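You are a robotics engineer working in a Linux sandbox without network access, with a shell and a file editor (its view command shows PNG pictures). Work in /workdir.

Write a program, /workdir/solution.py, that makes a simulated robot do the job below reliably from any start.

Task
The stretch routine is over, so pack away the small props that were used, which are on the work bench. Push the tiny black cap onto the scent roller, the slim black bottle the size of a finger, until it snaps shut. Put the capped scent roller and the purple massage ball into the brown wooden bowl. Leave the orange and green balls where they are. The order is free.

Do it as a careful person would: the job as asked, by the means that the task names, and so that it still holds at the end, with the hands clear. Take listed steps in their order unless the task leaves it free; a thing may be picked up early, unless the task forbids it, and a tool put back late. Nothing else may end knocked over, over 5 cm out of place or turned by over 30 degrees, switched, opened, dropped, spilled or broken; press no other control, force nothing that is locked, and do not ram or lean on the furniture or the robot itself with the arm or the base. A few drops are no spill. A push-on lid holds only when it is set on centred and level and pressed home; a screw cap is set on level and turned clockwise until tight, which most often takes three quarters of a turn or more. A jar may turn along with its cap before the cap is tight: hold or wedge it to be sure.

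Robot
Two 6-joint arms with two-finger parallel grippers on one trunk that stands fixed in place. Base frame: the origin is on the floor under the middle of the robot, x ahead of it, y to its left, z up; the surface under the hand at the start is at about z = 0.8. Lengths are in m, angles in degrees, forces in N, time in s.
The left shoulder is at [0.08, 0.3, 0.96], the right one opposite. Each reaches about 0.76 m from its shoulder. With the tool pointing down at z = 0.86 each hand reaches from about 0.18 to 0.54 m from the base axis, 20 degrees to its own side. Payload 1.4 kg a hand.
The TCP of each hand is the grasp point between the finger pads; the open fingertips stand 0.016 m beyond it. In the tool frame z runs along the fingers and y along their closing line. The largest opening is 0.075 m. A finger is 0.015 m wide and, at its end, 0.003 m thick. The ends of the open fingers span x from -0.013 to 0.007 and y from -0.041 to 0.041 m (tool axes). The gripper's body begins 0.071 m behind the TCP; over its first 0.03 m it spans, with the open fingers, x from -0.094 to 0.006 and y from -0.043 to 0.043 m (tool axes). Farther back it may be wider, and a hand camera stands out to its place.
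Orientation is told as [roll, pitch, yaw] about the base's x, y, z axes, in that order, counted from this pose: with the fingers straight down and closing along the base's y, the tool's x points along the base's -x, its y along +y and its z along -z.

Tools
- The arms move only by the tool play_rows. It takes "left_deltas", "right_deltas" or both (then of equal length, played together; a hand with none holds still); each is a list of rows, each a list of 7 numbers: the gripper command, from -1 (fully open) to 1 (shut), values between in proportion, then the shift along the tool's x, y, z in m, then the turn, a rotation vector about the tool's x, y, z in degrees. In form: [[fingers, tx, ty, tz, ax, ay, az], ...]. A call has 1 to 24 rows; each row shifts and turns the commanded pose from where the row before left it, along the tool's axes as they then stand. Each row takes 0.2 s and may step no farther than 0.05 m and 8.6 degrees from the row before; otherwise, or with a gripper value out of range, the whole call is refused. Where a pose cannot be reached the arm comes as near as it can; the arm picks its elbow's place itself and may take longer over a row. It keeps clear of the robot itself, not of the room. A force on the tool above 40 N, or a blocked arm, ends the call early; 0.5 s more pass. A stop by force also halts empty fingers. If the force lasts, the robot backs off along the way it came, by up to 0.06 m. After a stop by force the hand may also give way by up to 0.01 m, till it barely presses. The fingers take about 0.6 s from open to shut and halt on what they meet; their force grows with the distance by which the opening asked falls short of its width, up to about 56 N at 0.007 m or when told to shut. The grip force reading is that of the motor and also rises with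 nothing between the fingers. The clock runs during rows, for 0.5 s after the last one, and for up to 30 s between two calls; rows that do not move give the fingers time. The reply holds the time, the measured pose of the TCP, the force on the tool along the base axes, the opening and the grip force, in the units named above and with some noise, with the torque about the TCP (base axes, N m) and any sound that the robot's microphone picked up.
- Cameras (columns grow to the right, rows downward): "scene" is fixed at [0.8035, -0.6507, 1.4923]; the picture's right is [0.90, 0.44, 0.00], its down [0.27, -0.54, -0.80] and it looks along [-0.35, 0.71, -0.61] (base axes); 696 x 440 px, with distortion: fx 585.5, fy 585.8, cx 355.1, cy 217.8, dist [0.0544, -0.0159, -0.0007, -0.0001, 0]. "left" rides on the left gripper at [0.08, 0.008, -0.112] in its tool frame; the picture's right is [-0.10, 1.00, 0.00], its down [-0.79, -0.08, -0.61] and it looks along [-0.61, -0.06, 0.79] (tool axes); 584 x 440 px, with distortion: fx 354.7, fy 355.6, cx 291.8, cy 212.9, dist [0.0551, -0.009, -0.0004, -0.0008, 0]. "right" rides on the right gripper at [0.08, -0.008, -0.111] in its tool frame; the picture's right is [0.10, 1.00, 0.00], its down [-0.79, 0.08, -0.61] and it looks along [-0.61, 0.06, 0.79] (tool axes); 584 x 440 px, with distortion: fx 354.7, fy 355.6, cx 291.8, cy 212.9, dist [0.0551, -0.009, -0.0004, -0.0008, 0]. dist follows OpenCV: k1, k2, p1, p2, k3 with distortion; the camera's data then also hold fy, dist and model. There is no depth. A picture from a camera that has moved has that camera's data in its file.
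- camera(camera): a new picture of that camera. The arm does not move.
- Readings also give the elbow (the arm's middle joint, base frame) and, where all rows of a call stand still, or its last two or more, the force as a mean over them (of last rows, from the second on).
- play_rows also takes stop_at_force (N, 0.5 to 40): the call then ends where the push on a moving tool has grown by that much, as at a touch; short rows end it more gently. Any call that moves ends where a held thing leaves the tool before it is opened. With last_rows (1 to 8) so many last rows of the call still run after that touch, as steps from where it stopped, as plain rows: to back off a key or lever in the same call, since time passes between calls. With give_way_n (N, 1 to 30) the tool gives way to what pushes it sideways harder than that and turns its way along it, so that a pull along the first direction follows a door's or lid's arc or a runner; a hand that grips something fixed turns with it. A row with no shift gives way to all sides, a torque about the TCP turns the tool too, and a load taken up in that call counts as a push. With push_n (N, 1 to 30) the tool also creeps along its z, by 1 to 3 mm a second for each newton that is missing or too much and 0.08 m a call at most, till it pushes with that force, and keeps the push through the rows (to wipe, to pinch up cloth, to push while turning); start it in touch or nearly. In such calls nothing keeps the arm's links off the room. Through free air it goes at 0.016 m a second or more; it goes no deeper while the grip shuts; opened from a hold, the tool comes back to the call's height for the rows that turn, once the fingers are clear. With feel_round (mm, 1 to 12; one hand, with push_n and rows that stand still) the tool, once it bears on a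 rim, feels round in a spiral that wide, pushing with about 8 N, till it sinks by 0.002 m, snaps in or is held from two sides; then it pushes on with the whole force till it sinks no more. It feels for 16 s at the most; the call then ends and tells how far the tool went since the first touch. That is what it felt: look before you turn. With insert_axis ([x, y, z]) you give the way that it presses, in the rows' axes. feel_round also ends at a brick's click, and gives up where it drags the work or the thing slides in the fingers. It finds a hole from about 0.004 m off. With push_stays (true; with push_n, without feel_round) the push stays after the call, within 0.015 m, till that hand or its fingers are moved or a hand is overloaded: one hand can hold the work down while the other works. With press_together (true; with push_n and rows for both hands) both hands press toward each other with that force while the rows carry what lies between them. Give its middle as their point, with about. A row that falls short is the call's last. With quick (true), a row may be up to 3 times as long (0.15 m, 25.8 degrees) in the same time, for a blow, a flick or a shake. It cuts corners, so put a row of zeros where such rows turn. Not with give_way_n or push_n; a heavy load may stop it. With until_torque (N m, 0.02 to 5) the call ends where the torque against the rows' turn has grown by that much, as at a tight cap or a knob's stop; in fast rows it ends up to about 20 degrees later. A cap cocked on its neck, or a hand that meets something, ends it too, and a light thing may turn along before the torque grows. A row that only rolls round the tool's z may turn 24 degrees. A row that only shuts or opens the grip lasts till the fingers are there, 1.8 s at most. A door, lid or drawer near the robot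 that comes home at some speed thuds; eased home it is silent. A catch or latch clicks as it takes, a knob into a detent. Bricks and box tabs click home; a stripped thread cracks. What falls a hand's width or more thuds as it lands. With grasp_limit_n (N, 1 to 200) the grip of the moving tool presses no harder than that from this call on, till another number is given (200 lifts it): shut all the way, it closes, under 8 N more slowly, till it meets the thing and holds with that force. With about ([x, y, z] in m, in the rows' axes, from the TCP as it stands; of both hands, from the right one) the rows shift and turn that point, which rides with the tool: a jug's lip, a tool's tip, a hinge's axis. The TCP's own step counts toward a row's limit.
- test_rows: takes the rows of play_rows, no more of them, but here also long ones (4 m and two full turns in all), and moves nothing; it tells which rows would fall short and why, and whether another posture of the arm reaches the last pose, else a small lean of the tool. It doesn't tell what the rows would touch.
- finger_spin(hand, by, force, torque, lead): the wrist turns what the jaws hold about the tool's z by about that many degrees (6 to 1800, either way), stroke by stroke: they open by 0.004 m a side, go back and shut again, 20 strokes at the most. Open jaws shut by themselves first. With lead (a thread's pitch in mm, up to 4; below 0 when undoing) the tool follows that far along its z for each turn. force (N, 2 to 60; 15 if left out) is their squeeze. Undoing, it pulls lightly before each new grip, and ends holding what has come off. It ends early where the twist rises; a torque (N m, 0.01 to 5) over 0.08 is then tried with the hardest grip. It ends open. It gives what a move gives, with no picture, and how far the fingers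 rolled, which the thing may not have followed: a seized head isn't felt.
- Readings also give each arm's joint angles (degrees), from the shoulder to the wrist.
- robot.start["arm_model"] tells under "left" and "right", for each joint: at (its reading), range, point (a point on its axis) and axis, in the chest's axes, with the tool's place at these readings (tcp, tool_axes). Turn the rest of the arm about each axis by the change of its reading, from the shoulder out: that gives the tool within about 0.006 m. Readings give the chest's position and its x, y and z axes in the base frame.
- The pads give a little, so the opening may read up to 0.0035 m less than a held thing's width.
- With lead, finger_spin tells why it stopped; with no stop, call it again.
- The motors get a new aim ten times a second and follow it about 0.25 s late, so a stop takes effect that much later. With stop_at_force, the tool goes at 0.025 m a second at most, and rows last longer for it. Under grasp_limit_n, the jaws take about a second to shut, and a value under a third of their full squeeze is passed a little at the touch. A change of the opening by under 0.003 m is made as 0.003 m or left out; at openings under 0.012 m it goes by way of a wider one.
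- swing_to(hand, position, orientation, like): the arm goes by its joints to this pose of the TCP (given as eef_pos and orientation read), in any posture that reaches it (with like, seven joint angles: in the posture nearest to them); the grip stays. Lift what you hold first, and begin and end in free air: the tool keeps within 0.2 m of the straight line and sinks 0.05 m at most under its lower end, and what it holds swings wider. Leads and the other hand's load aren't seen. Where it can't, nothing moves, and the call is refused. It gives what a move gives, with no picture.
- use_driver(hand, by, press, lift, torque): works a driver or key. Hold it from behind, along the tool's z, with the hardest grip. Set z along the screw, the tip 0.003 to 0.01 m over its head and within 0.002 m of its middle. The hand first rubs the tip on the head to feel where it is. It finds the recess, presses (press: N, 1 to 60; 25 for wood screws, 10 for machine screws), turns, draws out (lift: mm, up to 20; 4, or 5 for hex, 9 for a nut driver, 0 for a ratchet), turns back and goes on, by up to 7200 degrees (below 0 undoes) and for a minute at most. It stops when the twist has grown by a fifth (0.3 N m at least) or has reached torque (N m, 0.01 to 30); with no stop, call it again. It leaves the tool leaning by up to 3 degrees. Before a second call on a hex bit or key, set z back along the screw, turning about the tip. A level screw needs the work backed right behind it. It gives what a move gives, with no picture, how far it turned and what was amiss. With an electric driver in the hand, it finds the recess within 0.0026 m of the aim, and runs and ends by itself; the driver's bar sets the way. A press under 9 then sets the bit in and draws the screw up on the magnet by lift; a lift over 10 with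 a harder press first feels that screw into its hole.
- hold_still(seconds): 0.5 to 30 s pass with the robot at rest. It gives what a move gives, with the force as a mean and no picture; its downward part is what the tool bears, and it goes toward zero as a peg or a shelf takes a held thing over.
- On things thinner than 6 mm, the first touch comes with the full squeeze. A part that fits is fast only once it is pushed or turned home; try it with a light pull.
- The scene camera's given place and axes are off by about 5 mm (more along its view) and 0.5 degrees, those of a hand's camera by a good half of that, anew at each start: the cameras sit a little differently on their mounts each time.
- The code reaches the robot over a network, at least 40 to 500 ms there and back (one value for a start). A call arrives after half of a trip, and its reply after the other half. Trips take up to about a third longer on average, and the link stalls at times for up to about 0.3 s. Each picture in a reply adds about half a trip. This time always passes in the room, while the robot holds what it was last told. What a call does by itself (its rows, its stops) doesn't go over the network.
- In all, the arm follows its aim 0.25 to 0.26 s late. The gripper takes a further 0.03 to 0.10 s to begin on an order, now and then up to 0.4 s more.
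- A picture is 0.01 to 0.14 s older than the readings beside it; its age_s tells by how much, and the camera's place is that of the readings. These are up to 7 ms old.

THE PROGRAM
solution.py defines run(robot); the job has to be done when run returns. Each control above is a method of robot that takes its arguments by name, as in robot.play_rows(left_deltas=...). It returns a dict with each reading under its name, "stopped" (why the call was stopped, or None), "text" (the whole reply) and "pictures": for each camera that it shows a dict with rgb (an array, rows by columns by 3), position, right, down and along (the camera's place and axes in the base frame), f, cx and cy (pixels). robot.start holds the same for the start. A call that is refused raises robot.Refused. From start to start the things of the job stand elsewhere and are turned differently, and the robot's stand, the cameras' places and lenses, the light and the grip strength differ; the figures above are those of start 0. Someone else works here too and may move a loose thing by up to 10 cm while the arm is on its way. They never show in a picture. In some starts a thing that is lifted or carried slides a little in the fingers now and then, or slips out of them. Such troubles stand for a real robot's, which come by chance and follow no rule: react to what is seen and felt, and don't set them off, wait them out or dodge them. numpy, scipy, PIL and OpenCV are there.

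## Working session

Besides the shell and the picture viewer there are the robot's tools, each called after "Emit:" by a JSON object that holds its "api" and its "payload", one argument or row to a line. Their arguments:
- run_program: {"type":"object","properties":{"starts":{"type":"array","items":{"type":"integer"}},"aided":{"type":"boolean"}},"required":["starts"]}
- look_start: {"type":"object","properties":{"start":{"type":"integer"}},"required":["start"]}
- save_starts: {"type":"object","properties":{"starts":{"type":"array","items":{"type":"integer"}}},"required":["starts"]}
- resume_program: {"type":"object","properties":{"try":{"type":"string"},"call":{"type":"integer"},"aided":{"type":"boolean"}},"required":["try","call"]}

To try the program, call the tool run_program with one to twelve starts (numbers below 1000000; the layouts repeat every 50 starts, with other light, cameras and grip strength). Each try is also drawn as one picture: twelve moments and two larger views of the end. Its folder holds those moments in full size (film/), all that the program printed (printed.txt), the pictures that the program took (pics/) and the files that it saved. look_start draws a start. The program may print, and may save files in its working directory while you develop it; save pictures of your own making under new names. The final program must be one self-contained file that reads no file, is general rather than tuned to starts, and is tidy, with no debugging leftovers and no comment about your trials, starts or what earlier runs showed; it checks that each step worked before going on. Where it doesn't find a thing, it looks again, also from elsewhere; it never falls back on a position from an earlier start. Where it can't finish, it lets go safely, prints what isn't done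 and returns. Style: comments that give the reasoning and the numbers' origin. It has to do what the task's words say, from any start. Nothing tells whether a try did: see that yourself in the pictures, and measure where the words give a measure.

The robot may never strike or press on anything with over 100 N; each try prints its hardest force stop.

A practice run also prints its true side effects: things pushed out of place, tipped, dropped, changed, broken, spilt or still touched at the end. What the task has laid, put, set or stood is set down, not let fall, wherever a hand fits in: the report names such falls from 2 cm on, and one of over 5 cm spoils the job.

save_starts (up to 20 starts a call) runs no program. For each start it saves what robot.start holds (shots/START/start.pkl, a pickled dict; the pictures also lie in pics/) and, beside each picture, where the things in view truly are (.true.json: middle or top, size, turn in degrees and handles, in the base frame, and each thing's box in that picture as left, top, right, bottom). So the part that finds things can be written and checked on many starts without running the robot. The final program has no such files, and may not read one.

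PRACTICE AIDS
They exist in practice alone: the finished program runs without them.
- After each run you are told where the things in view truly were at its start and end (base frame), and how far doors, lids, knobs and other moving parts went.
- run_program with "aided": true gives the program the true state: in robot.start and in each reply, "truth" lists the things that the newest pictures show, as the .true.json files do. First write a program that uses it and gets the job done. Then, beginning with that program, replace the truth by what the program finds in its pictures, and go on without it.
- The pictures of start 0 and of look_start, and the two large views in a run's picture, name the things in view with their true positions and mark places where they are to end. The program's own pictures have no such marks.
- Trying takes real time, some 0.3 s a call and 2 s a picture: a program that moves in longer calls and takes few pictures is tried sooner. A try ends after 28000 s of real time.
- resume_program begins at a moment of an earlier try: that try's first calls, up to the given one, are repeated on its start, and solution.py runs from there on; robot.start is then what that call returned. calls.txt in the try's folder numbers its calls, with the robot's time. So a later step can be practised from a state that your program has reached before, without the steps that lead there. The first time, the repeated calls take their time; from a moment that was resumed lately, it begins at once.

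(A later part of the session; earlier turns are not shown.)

View /tmp/m.png

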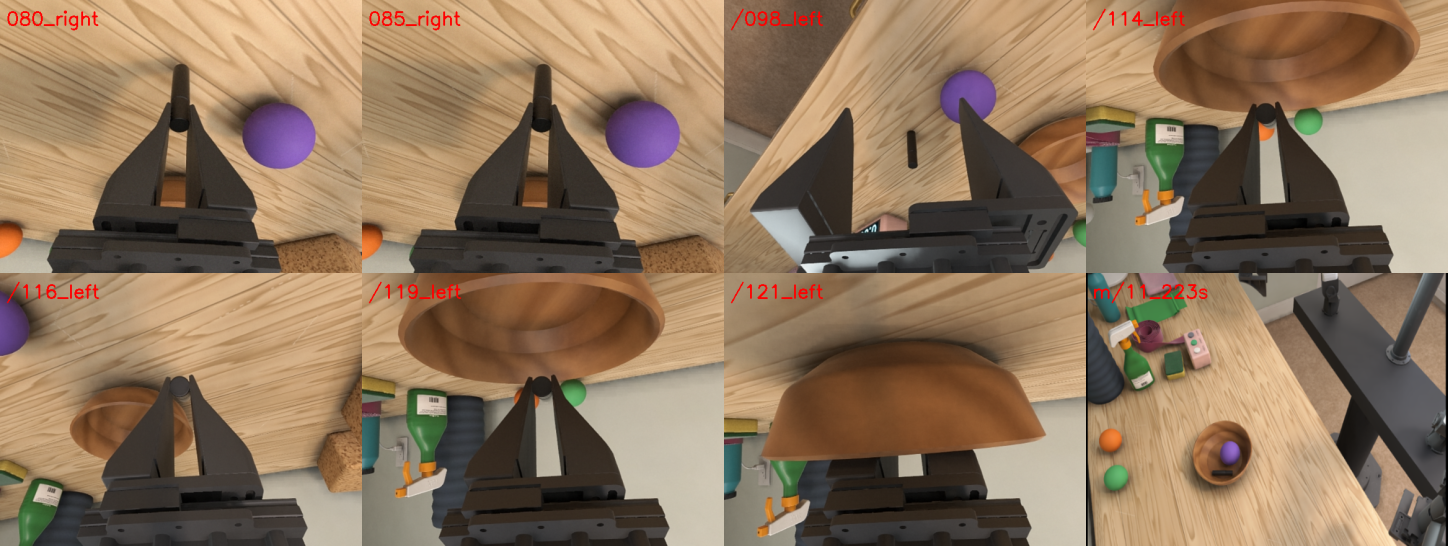

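Emit:
{"api": "run_program", "payload": {
  "starts": [1300,1352,1403,1455,1510,1563,1614,1666,1720,1771,1822,1875]
}}

```text
start 1300: the program ran to its end; ended at 210 s after 115 calls; force stops 0; side effects: none; picture: runs/036_start1300/film.png
truly, at the start (base frame, m): scent roller middle [0.55, -0.236, 0.824], turned 177.0 degrees; massage ball middle [0.339, 0.073, 0.831], turned -151.0 degrees; ball bowl middle [0.621, 0.145, 0.828], turned 44.0 degrees; add key middle [0.581, -0.305, 0.859], slid to -0.0 (shut 0.0, open 0.002); hold timer middle [0.575, -0.345, 0.829], turned -90.0 degrees; roller cap middle [0.45, -0.12, 0.81], turned 0.0 degrees; sponge middle [0.675, -0.325, 0.816]; yoga block middle [0.665, 0.485, 0.838], turned -9.0 degrees; stretch strap middle [0.731, -0.499, 0.819], its own corners [[0.568, -0.465, 0.802], [0.761, -0.52, 0.801], [0.761, -0.52, 0.841], [0.568, -0.425, 0.802]], 21% lying open; mat spray middle [0.79, -0.315, 0.912], turned 8.0 degrees
truly, at the end (base frame, m): scent roller middle [0.639, 0.133, 0.813], turned 85.0 degrees; massage ball middle [0.623, 0.167, 0.837], turned -100.0 degrees; ball bowl middle [0.621, 0.145, 0.828], turned 44.0 degrees; strap ring middle [0.547, -0.445, 0.802], turned 0.0 degrees; hold timer middle [0.575, -0.345, 0.829], turned -90.0 degrees; add key middle [0.581, -0.305, 0.859], slid to -0.0 (shut 0.0, open 0.002); yoga block middle [0.665, 0.485, 0.838], turned -9.0 degrees; sponge middle [0.675, -0.325, 0.816]; right bench drawer middle [0.5, -0.697, 0.668], slid to 0.0 (shut 0.0, open 0.36); roller cap middle [0.61, 0.136, 0.813], turned 82.0 degrees
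truly, parts that move: add key slides from 0 (shut) to 2 (open) mm: -0 at the start, -0 to -0 on the way, -0 at the end; clear key slides from 0 (shut) to 2 (open) mm: -0 at the start, -0 to -0 on the way, -0 at the end; start key slides from 0 (shut) to 2 (open) mm: -0 at the start, -0 to -0 on the way, -0 at the end; middle bench drawer slides from 0 (shut) to 360 (open) mm: 0 at the start, 0 to 0 on the way, 0 at the end; right bench drawer slides from 0 (shut) to 360 (open) mm: 0 at the start, 0 to 0 on the way, 0 at the end

start 1352: the program ran to its end; ended at 260 s after 119 calls; force stops 0; side effects: none; picture: runs/036_start1352/film.png
truly, at the start (base frame, m): scent roller middle [0.569, -0.041, 0.824], turned 87.0 degrees; massage ball middle [0.531, 0.078, 0.831], turned 38.0 degrees; ball bowl middle [0.692, 0.273, 0.828], turned 9.0 degrees; add key middle [0.581, -0.305, 0.859], slid to -0.0 (shut 0.0, open 0.002); start key middle [0.581, -0.345, 0.859], slid to -0.0 (shut 0.0, open 0.002); hold timer middle [0.575, -0.345, 0.829], turned -90.0 degrees; roller cap middle [0.45, -0.12, 0.81], turned 0.0 degrees; clear key middle [0.581, -0.385, 0.859], slid to -0.0 (shut 0.0, open 0.002); sponge middle [0.675, -0.325, 0.816]; yoga block middle [0.665, 0.485, 0.838], turned -9.0 degrees; mat spray trigger middle [0.76, -0.319, 0.98], turned to -0.0 degrees (shut 0.0, open 20.0); stretch strap middle [0.731, -0.499, 0.819], its own corners [[0.568, -0.465, 0.802], [0.761, -0.52, 0.801], [0.761, -0.52, 0.841], [0.568, -0.425, 0.802]], 21% lying open; mat spray middle [0.79, -0.315, 0.912], turned 8.0 degrees
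truly, at the end (base frame, m): scent roller middle [0.709, 0.278, 0.813], turned 102.0 degrees; massage ball middle [0.692, 0.304, 0.837], turned 93.0 degrees; ball bowl middle [0.692, 0.273, 0.828], turned 9.0 degrees; strap ring middle [0.547, -0.445, 0.802], turned 0.0 degrees; clear key middle [0.581, -0.385, 0.859], slid to -0.0 (shut 0.0, open 0.002); start key middle [0.581, -0.345, 0.859], slid to -0.0 (shut 0.0, open 0.002); hold timer middle [0.575, -0.345, 0.829], turned -90.0 degrees; add key middle [0.581, -0.305, 0.859], slid to -0.0 (shut 0.0, open 0.002); yoga block middle [0.665, 0.485, 0.838], turned -9.0 degrees; sponge middle [0.675, -0.325, 0.816]; roller cap middle [0.681, 0.272, 0.813], turned 102.0 degrees; right bench drawer middle [0.5, -0.697, 0.668], slid to 0.0 (shut 0.0, open 0.36)
truly, parts that move: add key slides from 0 (shut) to 2 (open) mm: -0 at the start, -0 to -0 on the way, -0 at the end; start key slides from 0 (shut) to 2 (open) mm: -0 at the start, -0 to -0 on the way, -0 at the end; clear key slides from 0 (shut) to 2 (open) mm: -0 at the start, -0 to -0 on the way, -0 at the end; mat spray trigger turns from 0 (shut) to 20 (open) degrees: -0 at the start, -0 to -0 on the way, -0 at the end; right bench drawer slides from 0 (shut) to 360 (open) mm: 0 at the start, 0 to 0 on the way, 0 at the end

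start 1403: the program ran to its end; ended at 231 s after 117 calls; force stops 0; side effects: none; picture: runs/036_start1403/film.png
truly, at the start (base frame, m): scent roller middle [0.582, -0.269, 0.824], turned 130.0 degrees; massage ball middle [0.493, -0.122, 0.831], turned -43.0 degrees; ball bowl middle [0.576, 0.136, 0.828], turned 19.0 degrees; roller cap middle [0.45, -0.22, 0.81], turned 0.0 degrees; add key middle [0.581, -0.405, 0.859], slid to -0.0 (shut 0.0, open 0.002); start key middle [0.581, -0.445, 0.859], slid to -0.0 (shut 0.0, open 0.002); hold timer middle [0.575, -0.445, 0.829], turned -90.0 degrees; clear key middle [0.581, -0.485, 0.859], slid to -0.0 (shut 0.0, open 0.002); yoga block middle [0.665, 0.385, 0.838], turned -9.0 degrees; strap ring middle [0.547, -0.545, 0.802], turned 0.0 degrees; sponge middle [0.675, -0.425, 0.816]; mat spray trigger middle [0.76, -0.419, 0.98], turned to -0.0 degrees (shut 0.0, open 20.0); mat spray middle [0.79, -0.415, 0.912], turned 8.0 degrees
truly, at the end (base frame, m): scent roller middle [0.601, 0.125, 0.813], turned -108.0 degrees; massage ball middle [0.538, 0.143, 0.837], turned -16.0 degrees; ball bowl middle [0.576, 0.136, 0.828], turned 19.0 degrees; start key middle [0.581, -0.445, 0.859], slid to -0.0 (shut 0.0, open 0.002); add key middle [0.581, -0.405, 0.859], slid to -0.0 (shut 0.0, open 0.002); clear key middle [0.581, -0.485, 0.859], slid to -0.0 (shut 0.0, open 0.002); hold timer middle [0.575, -0.445, 0.829], turned -90.0 degrees; strap ring middle [0.547, -0.545, 0.802], turned 0.0 degrees; yoga block middle [0.665, 0.385, 0.838], turned -9.0 degrees; sponge middle [0.675, -0.425, 0.816]; roller cap middle [0.573, 0.134, 0.813], turned 72.0 degrees
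truly, parts that move: add key slides from 0 (shut) to 2 (open) mm: -0 at the start, -0 to -0 on the way, -0 at the end; start key slides from 0 (shut) to 2 (open) mm: -0 at the start, -0 to -0 on the way, -0 at the end; clear key slides from 0 (shut) to 2 (open) mm: -0 at the start, -0 to -0 on the way, -0 at the end; mat spray trigger turns from 0 (shut) to 20 (open) degrees: -0 at the start, -0 to -0 on the way, -0 at the end

start 1455: the program ran to its end; ended at 674 s after 312 calls; force stops 0; side effects: none; picture: runs/036_start1455/film.png
truly, at the start (base frame, m): scent roller middle [0.743, -0.074, 0.824], turned 49.0 degrees; massage ball middle [0.489, -0.067, 0.831], turned -92.0 degrees; ball bowl middle [0.754, 0.123, 0.828], turned -90.0 degrees; roller cap middle [0.5, -0.17, 0.81], turned 0.0 degrees; add key middle [0.631, -0.355, 0.859], slid to -0.0 (shut 0.0, open 0.002); hold timer middle [0.625, -0.395, 0.829], turned -90.0 degrees; start key middle [0.631, -0.395, 0.859], slid to -0.0 (shut 0.0, open 0.002); clear key middle [0.631, -0.435, 0.859], slid to -0.0 (shut 0.0, open 0.002); strap ring middle [0.597, -0.495, 0.802], turned 0.0 degrees; sponge middle [0.725, -0.375, 0.816]; yoga block middle [0.715, 0.435, 0.838], turned -9.0 degrees; middle bench drawer middle [0.55, 0.0, 0.668], slid to 0.0 (shut 0.0, open 0.36); mat spray trigger middle [0.81, -0.369, 0.98], turned to -0.0 degrees (shut 0.0, open 20.0)
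truly, at the end (base frame, m): scent roller middle [0.798, 0.135, 0.813], turned -175.0 degrees; massage ball middle [0.716, 0.14, 0.837], turned -18.0 degrees; ball bowl middle [0.754, 0.123, 0.828], turned -90.0 degrees; strap ring middle [0.597, -0.495, 0.802], turned 0.0 degrees; clear key middle [0.631, -0.435, 0.859], slid to -0.0 (shut 0.0, open 0.002); start key middle [0.631, -0.395, 0.859], slid to -0.0 (shut 0.0, open 0.002); hold timer middle [0.625, -0.395, 0.829], turned -90.0 degrees; add key middle [0.631, -0.355, 0.859], slid to -0.0 (shut 0.0, open 0.002); yoga block middle [0.715, 0.435, 0.838], turned -9.0 degrees; sponge middle [0.725, -0.375, 0.816]
truly, parts that move: add key slides from 0 (shut) to 2 (open) mm: -0 at the start, -0 to -0 on the way, -0 at the end; start key slides from 0 (shut) to 2 (open) mm: -0 at the start, -0 to -0 on the way, -0 at the end; clear key slides from 0 (shut) to 2 (open) mm: -0 at the start, -0 to -0 on the way, -0 at the end; middle bench drawer slides from 0 (shut) to 360 (open) mm: 0 at the start, 0 to 0 on the way, 0 at the end; mat spray trigger turns from 0 (shut) to 20 (open) degrees: -0 at the start, -0 to -0 on the way, -0 at the end
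Setback: the capped scent roller is out of reach.
Setback: the capped scent roller is out of reach.
Setback: the capped scent roller is out of reach.
Setback: the capped scent roller is nowhere to be seen.
Setback: the capped scent roller is nowhere to be seen.

start 1510: the program ran to its end; ended at 214 s after 124 calls; force stops 0; side effects: none; picture: runs/036_start1510/film.png
truly, at the start (base frame, m): scent roller middle [0.662, -0.208, 0.824], turned 177.0 degrees; massage ball middle [0.441, 0.014, 0.831], turned -48.0 degrees; ball bowl middle [0.68, 0.233, 0.828], turned -154.0 degrees; add key middle [0.581, -0.305, 0.859], slid to -0.0 (shut 0.0, open 0.002); hold timer middle [0.575, -0.345, 0.829], turned -90.0 degrees; roller cap middle [0.45, -0.12, 0.81], turned 0.0 degrees; sponge middle [0.675, -0.325, 0.816]; yoga block middle [0.665, 0.485, 0.838], turned -9.0 degrees; stretch strap middle [0.731, -0.499, 0.819], its own corners [[0.568, -0.465, 0.802], [0.761, -0.52, 0.801], [0.761, -0.52, 0.841], [0.568, -0.425, 0.802]], 21% lying open
truly, at the end (base frame, m): scent roller middle [0.703, 0.217, 0.813], turned -95.0 degrees; massage ball middle [0.647, 0.242, 0.837], turned -1.0 degrees; ball bowl middle [0.68, 0.233, 0.828], turned -154.0 degrees; strap ring middle [0.547, -0.445, 0.802], turned 0.0 degrees; hold timer middle [0.575, -0.345, 0.829], turned -90.0 degrees; add key middle [0.581, -0.305, 0.859], slid to -0.0 (shut 0.0, open 0.002); yoga block middle [0.665, 0.485, 0.838], turned -9.0 degrees; sponge middle [0.675, -0.325, 0.816]; right bench drawer middle [0.5, -0.697, 0.668], slid to 0.0 (shut 0.0, open 0.36); roller cap middle [0.675, 0.219, 0.813], turned 85.0 degrees
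truly, parts that move: add key slides from 0 (shut) to 2 (open) mm: -0 at the start, -0 to -0 on the way, -0 at the end; start key slides from 0 (shut) to 2 (open) mm: -0 at the start, -0 to -0 on the way, -0 at the end; clear key slides from 0 (shut) to 2 (open) mm: -0 at the start, -0 to -0 on the way, -0 at the end; mat spray trigger turns from 0 (shut) to 20 (open) degrees: -0 at the start, -0 to -0 on the way, -0 at the end; right bench drawer slides from 0 (shut) to 360 (open) mm: 0 at the start, 0 to 0 on the way, 0 at the end

start 1563: the program ran to its end; ended at 219 s after 113 calls; force stops 0; side effects: none; picture: runs/036_start1563/film.png
truly, at the start (base frame, m): scent roller middle [0.607, -0.088, 0.824], turned 28.0 degrees; massage ball middle [0.402, 0.078, 0.831], turned -132.0 degrees; ball bowl middle [0.679, 0.184, 0.828], turned -66.0 degrees; hold timer middle [0.575, -0.345, 0.829], turned -90.0 degrees; roller cap middle [0.45, -0.12, 0.81], turned 0.0 degrees; strap ring middle [0.547, -0.445, 0.802], turned 0.0 degrees; yoga block middle [0.665, 0.485, 0.838], turned -9.0 degrees; stretch strap middle [0.731, -0.499, 0.819], its own corners [[0.568, -0.465, 0.802], [0.761, -0.52, 0.801], [0.761, -0.52, 0.841], [0.568, -0.425, 0.802]], 21% lying open
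truly, at the end (base frame, m): scent roller middle [0.693, 0.182, 0.813], turned -100.0 degrees; massage ball middle [0.716, 0.208, 0.837], turned -37.0 degrees; ball bowl middle [0.679, 0.184, 0.828], turned -66.0 degrees; strap ring middle [0.547, -0.445, 0.802], turned 0.0 degrees; hold timer middle [0.575, -0.345, 0.829], turned -90.0 degrees; add key middle [0.581, -0.305, 0.859], slid to -0.0 (shut 0.0, open 0.002); yoga block middle [0.665, 0.485, 0.838], turned -9.0 degrees; sponge middle [0.675, -0.325, 0.816]; right bench drawer middle [0.5, -0.697, 0.668], slid to 0.0 (shut 0.0, open 0.36)
truly, parts that move: middle bench drawer slides from 0 (shut) to 360 (open) mm: 0 at the start, 0 to 0 on the way, 0 at the end; add key slides from 0 (shut) to 2 (open) mm: -0 at the start, -0 to -0 on the way, -0 at the end; right bench drawer slides from 0 (shut) to 360 (open) mm: 0 at the start, 0 to 0 on the way, 0 at the end

start 1614: the program ran to its end; ended at 220 s after 117 calls; force stops 0; side effects: none; picture: runs/036_start1614/film.png
truly, at the start (base frame, m): scent roller middle [0.579, -0.116, 0.824], turned 50.0 degrees; massage ball middle [0.573, 0.018, 0.831], turned 84.0 degrees; ball bowl middle [0.614, 0.225, 0.828], turned -5.0 degrees; roller cap middle [0.45, -0.17, 0.81], turned 0.0 degrees; add key middle [0.581, -0.355, 0.859], slid to -0.0 (shut 0.0, open 0.002); start key middle [0.581, -0.395, 0.859], slid to -0.0 (shut 0.0, open 0.002); hold timer middle [0.575, -0.395, 0.829], turned -90.0 degrees; clear key middle [0.581, -0.435, 0.859], slid to -0.0 (shut 0.0, open 0.002); strap ring middle [0.547, -0.495, 0.802], turned 0.0 degrees; sponge middle [0.675, -0.375, 0.816]; yoga block middle [0.665,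 0.435, 0.838], turned -9.0 degrees; mat spray trigger middle [0.76, -0.369, 0.98], turned to -0.0 degrees (shut 0.0, open 20.0); mat spray middle [0.79, -0.365, 0.912], turned 8.0 degrees; stretch strap middle [0.731, -0.549, 0.819], its own corners [[0.568, -0.515, 0.802], [0.761, -0.57, 0.801], [0.761, -0.57, 0.841], [0.568, -0.475, 0.802]], 21% lying open
truly, at the end (base frame, m): scent roller middle [0.635, 0.213, 0.813], turned -95.0 degrees; massage ball middle [0.575, 0.234, 0.837], turned 77.0 degrees; ball bowl middle [0.614, 0.225, 0.828], turned -5.0 degrees; clear key middle [0.581, -0.435, 0.859], slid to -0.0 (shut 0.0, open 0.002); strap ring middle [0.547, -0.495, 0.802], turned 0.0 degrees; start key middle [0.581, -0.395, 0.859], slid to -0.0 (shut 0.0, open 0.002); hold timer middle [0.575, -0.395, 0.829], turned -90.0 degrees; add key middle [0.581, -0.355, 0.859], slid to -0.0 (shut 0.0, open 0.002); yoga block middle [0.665, 0.435, 0.838], turned -9.0 degrees; roller cap middle [0.607, 0.216, 0.813], turned 85.0 degrees; sponge middle [0.675, -0.375, 0.816]
truly, parts that move: add key slides from 0 (shut) to 2 (open) mm: -0 at the start, -0 to -0 on the way, -0 at the end; start key slides from 0 (shut) to 2 (open) mm: -0 at the start, -0 to -0 on the way, -0 at the end; clear key slides from 0 (shut) to 2 (open) mm: -0 at the start, -0 to -0 on the way, -0 at the end; mat spray trigger turns from 0 (shut) to 20 (open) degrees: -0 at the start, -0 to -0 on the way, -0 at the end

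start 1666: the program ran to its end; ended at 200 s after 117 calls; force stops 0; side effects: none; picture: runs/036_start1666/film.png
truly, at the start (base frame, m): scent roller middle [0.576, -0.157, 0.824], turned -88.0 degrees; massage ball middle [0.56, 0.026, 0.831], turned 8.0 degrees; ball bowl middle [0.624, 0.226, 0.828], turned -175.0 degrees; roller cap middle [0.5, -0.12, 0.81], turned 0.0 degrees; hold timer middle [0.625, -0.345, 0.829], turned -90.0 degrees; yoga block middle [0.715, 0.485, 0.838], turned -9.0 degrees; stretch strap middle [0.781, -0.499, 0.819], its own corners [[0.618, -0.465, 0.802], [0.811, -0.52, 0.801], [0.811, -0.52, 0.841], [0.618, -0.425, 0.802]], 21% lying open
truly, at the end (base frame, m): scent roller middle [0.626, 0.245, 0.813], turned 170.0 degrees; massage ball middle [0.592, 0.229, 0.837], turned 38.0 degrees; ball bowl middle [0.624, 0.226, 0.828], turned -175.0 degrees; strap ring middle [0.597, -0.445, 0.802], turned 0.0 degrees; hold timer middle [0.625, -0.345, 0.829], turned -90.0 degrees; add key middle [0.631, -0.305, 0.859], slid to -0.0 (shut 0.0, open 0.002); roller cap middle [0.621, 0.217, 0.813], turned -10.0 degrees; yoga block middle [0.715, 0.485, 0.838], turned -9.0 degrees
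truly, parts that move: add key slides from 0 (shut) to 2 (open) mm: -0 at the start, -0 to -0 on the way, -0 at the end; start key slides from 0 (shut) to 2 (open) mm: -0 at the start, -0 to -0 on the way, -0 at the end; mat spray trigger turns from 0 (shut) to 20 (open) degrees: -0 at the start, -0 to -0 on the way, -0 at the end; middle bench drawer slides from 0 (shut) to 360 (open) mm: 0 at the start, 0 to 0 on the way, 0 at the end; clear key slides from 0 (shut) to 2 (open) mm: -0 at the start, -0 to -0 on the way, -0 at the end

start 1720: the program ran to its end; ended at 304 s after 146 calls; force stops 0; side effects: none; picture: runs/036_start1720/film.png
truly, at the start (base frame, m): scent roller middle [0.672, -0.275, 0.824], turned -30.0 degrees; massage ball middle [0.641, -0.074, 0.831], turned 73.0 degrees; ball bowl middle [0.704, 0.174, 0.828], turned -11.0 degrees; roller cap middle [0.45, -0.17, 0.81], turned 0.0 degrees; add key middle [0.581, -0.355, 0.859], slid to -0.0 (shut 0.0, open 0.002); start key middle [0.581, -0.395, 0.859], slid to -0.0 (shut 0.0, open 0.002); hold timer middle [0.575, -0.395, 0.829], turned -90.0 degrees; clear key middle [0.581, -0.435, 0.859], slid to -0.0 (shut 0.0, open 0.002); strap ring middle [0.547, -0.495, 0.802], turned 0.0 degrees; sponge middle [0.675, -0.375, 0.816]; yoga block middle [0.665, 0.435, 0.838], turned -9.0 degrees; mat spray trigger middle [0.76, -0.369, 0.98], turned to -0.0 degrees (shut 0.0, open 20.0); mat spray middle [0.79, -0.365, 0.912], turned 8.0 degrees; stretch strap middle [0.731, -0.549, 0.819], its own corners [[0.568, -0.515, 0.802], [0.761, -0.57, 0.801], [0.761, -0.57, 0.841], [0.568, -0.475, 0.802]], 21% lying open
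truly, at the end (base frame, m): scent roller middle [0.727, 0.167, 0.813], turned 81.0 degrees; massage ball middle [0.663, 0.181, 0.837], turned 20.0 degrees; ball bowl middle [0.704, 0.174, 0.828], turned -11.0 degrees; clear key middle [0.581, -0.435, 0.859], slid to -0.0 (shut 0.0, open 0.002); start key middle [0.581, -0.395, 0.859], slid to -0.0 (shut 0.0, open 0.002); strap ring middle [0.547, -0.495, 0.802], turned 0.0 degrees; hold timer middle [0.575, -0.395, 0.829], turned -90.0 degrees; add key middle [0.581, -0.355, 0.859], slid to -0.0 (shut 0.0, open 0.002); yoga block middle [0.665, 0.435, 0.838], turned -9.0 degrees; sponge middle [0.675, -0.375, 0.816]
truly, parts that move: add key slides from 0 (shut) to 2 (open) mm: -0 at the start, -0 to -0 on the way, -0 at the end; start key slides from 0 (shut) to 2 (open) mm: -0 at the start, -0 to -0 on the way, -0 at the end; clear key slides from 0 (shut) to 2 (open) mm: -0 at the start, -0 to -0 on the way, -0 at the end; mat spray trigger turns from 0 (shut) to 20 (open) degrees: -0 at the start, -0 to -0 on the way, -0 at the end

start 1771: the program ran to its end; ended at 206 s after 118 calls; force stops 0; side effects: none; picture: runs/036_start1771/film.png
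truly, at the start (base frame, m): scent roller middle [0.681, -0.222, 0.824], turned -125.0 degrees; massage ball middle [0.501, 0.016, 0.831], turned 4.0 degrees; ball bowl middle [0.677, 0.191, 0.828], turned -55.0 degrees; roller cap middle [0.5, -0.17, 0.81], turned 0.0 degrees; add key middle [0.631, -0.355, 0.859], slid to -0.0 (shut 0.0, open 0.002); hold timer middle [0.625, -0.395, 0.829], turned -90.0 degrees; strap ring middle [0.597, -0.495, 0.802], turned 0.0 degrees; yoga block middle [0.715, 0.435, 0.838], turned -9.0 degrees
truly, at the end (base frame, m): scent roller middle [0.712, 0.168, 0.813], turned -5.0 degrees; massage ball middle [0.649, 0.196, 0.837], turned 28.0 degrees; ball bowl middle [0.677, 0.191, 0.828], turned -55.0 degrees; strap ring middle [0.597, -0.495, 0.802], turned 0.0 degrees; hold timer middle [0.625, -0.395, 0.829], turned -90.0 degrees; add key middle [0.631, -0.355, 0.859], slid to -0.0 (shut 0.0, open 0.002); yoga block middle [0.715, 0.435, 0.838], turned -9.0 degrees
truly, parts that move: add key slides from 0 (shut) to 2 (open) mm: -0 at the start, -0 to -0 on the way, -0 at the end; start key slides from 0 (shut) to 2 (open) mm: -0 at the start, -0 to -0 on the way, -0 at the end; clear key slides from 0 (shut) to 2 (open) mm: -0 at the start, -0 to -0 on the way, -0 at the end; mat spray trigger turns from 0 (shut) to 20 (open) degrees: -0 at the start, -0 to -0 on the way, -0 at the end

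start 1822: the program ran to its end; ended at 214 s after 124 calls; force stops 0; side effects: none; picture: runs/036_start1822/film.png
truly, at the start (base frame, m): scent roller middle [0.629, -0.143, 0.824], turned -88.0 degrees; massage ball middle [0.495, 0.019, 0.831], turned 90.0 degrees; ball bowl middle [0.505, 0.18, 0.828], turned 0.0 degrees; roller cap middle [0.55, -0.17, 0.81], turned 0.0 degrees; add key middle [0.681, -0.355, 0.859], slid to -0.0 (shut 0.0, open 0.002); hold timer middle [0.675, -0.395, 0.829], turned -90.0 degrees; start key middle [0.681, -0.395, 0.859], slid to -0.0 (shut 0.0, open 0.002); clear key middle [0.681, -0.435, 0.859], slid to -0.0 (shut 0.0, open 0.002); strap ring middle [0.647, -0.495, 0.802], turned 0.0 degrees; sponge middle [0.775, -0.375, 0.816]; yoga block middle [0.765, 0.435, 0.838], turned -9.0 degrees; middle bench drawer middle [0.6, 0.0, 0.668], slid to 0.0 (shut 0.0, open 0.36)
truly, at the end (base frame, m): scent roller middle [0.494, 0.155, 0.813], turned -35.0 degrees; massage ball middle [0.48, 0.19, 0.837], turned 143.0 degrees; ball bowl middle [0.505, 0.18, 0.828], turned 0.0 degrees; roller cap middle [0.511, 0.179, 0.813], turned -35.0 degrees; strap ring middle [0.647, -0.495, 0.802], turned 0.0 degrees; clear key middle [0.681, -0.435, 0.859], slid to -0.0 (shut 0.0, open 0.002); start key middle [0.681, -0.395, 0.859], slid to -0.0 (shut 0.0, open 0.002); hold timer middle [0.675, -0.395, 0.829], turned -90.0 degrees; add key middle [0.681, -0.355, 0.859], slid to -0.0 (shut 0.0, open 0.002)
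truly, parts that move: add key slides from 0 (shut) to 2 (open) mm: -0 at the start, -0 to -0 on the way, -0 at the end; start key slides from 0 (shut) to 2 (open) mm: -0 at the start, -0 to -0 on the way, -0 at the end; clear key slides from 0 (shut) to 2 (open) mm: -0 at the start, -0 to -0 on the way, -0 at the end; middle bench drawer slides from 0 (shut) to 360 (open) mm: 0 at the start, 0 to 0 on the way, 0 at the end; mat spray trigger turns from 0 (shut) to 20 (open) degrees: -0 at the start, -0 to -0 on the way, -0 at the end

start 1875: the program ran to its end; ended at 236 s after 118 calls; force stops 0; side effects: none; picture: runs/036_start1875/film.png
truly, at the start (base frame, m): scent roller middle [0.547, -0.109, 0.824], turned -173.0 degrees; massage ball middle [0.385, -0.106, 0.831], turned 35.0 degrees; ball bowl middle [0.59, 0.177, 0.828], turned -8.0 degrees; roller cap middle [0.45, -0.22, 0.81], turned 0.0 degrees; add key middle [0.581, -0.405, 0.859], slid to -0.0 (shut 0.0, open 0.002); start key middle [0.581, -0.445, 0.859], slid to -0.0 (shut 0.0, open 0.002); hold timer middle [0.575, -0.445, 0.829], turned -90.0 degrees; clear key middle [0.581, -0.485, 0.859], slid to -0.0 (shut 0.0, open 0.002); yoga block middle [0.665, 0.385, 0.838], turned -9.0 degrees; sponge middle [0.675, -0.425, 0.816]; mat spray trigger middle [0.76, -0.419, 0.98], turned to -0.0 degrees (shut 0.0, open 20.0); mat spray middle [0.79, -0.415, 0.912], turned 8.0 degrees
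truly, at the end (base frame, m): scent roller middle [0.605, 0.167, 0.813], turned -70.0 degrees; massage ball middle [0.57, 0.203, 0.837], turned 38.0 degrees; ball bowl middle [0.59, 0.177, 0.828], turned -8.0 degrees; start key middle [0.581, -0.445, 0.859], slid to -0.0 (shut 0.0, open 0.002); add key middle [0.581, -0.405, 0.859], slid to -0.0 (shut 0.0, open 0.002); clear key middle [0.581, -0.485, 0.859], slid to -0.0 (shut 0.0, open 0.002); hold timer middle [0.575, -0.445, 0.829], turned -90.0 degrees; strap ring middle [0.547, -0.545, 0.802], turned 0.0 degrees; yoga block middle [0.665, 0.385, 0.838], turned -9.0 degrees; sponge middle [0.675, -0.425, 0.816]; roller cap middle [0.578, 0.157, 0.813], turned 110.0 degrees
truly, parts that move: add key slides from 0 (shut) to 2 (open) mm: -0 at the start, -0 to -0 on the way, -0 at the end; start key slides from 0 (shut) to 2 (open) mm: -0 at the start, -0 to -0 on the way, -0 at the end; clear key slides from 0 (shut) to 2 (open) mm: -0 at the start, -0 to -0 on the way, -0 at the end; mat spray trigger turns from 0 (shut) to 20 (open) degrees: -0 at the start, -0 to -0 on the way, -0 at the end; middle bench drawer slides from 0 (shut) to 360 (open) mm: 0 at the start, 0 to 0 on the way, 0 at the end
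```

```bash
cd /workdir && md5sum solution.py dev/final_v1.py && ls runs | tail -14 && ls runs/036_start1455 && cat runs/036_start1455/printed.txt && ls runs/036_start1455/pics | wc -l
```

```text
290a8dcbd1ff85c1a47bd93bf67d93bb  solution.py
290a8dcbd1ff85c1a47bd93bf67d93bb  dev/final_v1.py
035_start49
036_start1300
036_start1352
036_start1403
036_start1455
036_start1510
036_start1563
036_start1614
036_start1666
036_start1720
036_start1771
036_start1822
036_start1875
x29_start38
calls.txt
film
film.png
pics
printed.txt
solution.py
Setback: the capped scent roller is out of reach.
Setback: the capped scent roller is out of reach.
Setback: the capped scent roller is out of reach.
Setback: the capped scent roller is nowhere to be seen.
Setback: the capped scent roller is nowhere to be seen.
218
```

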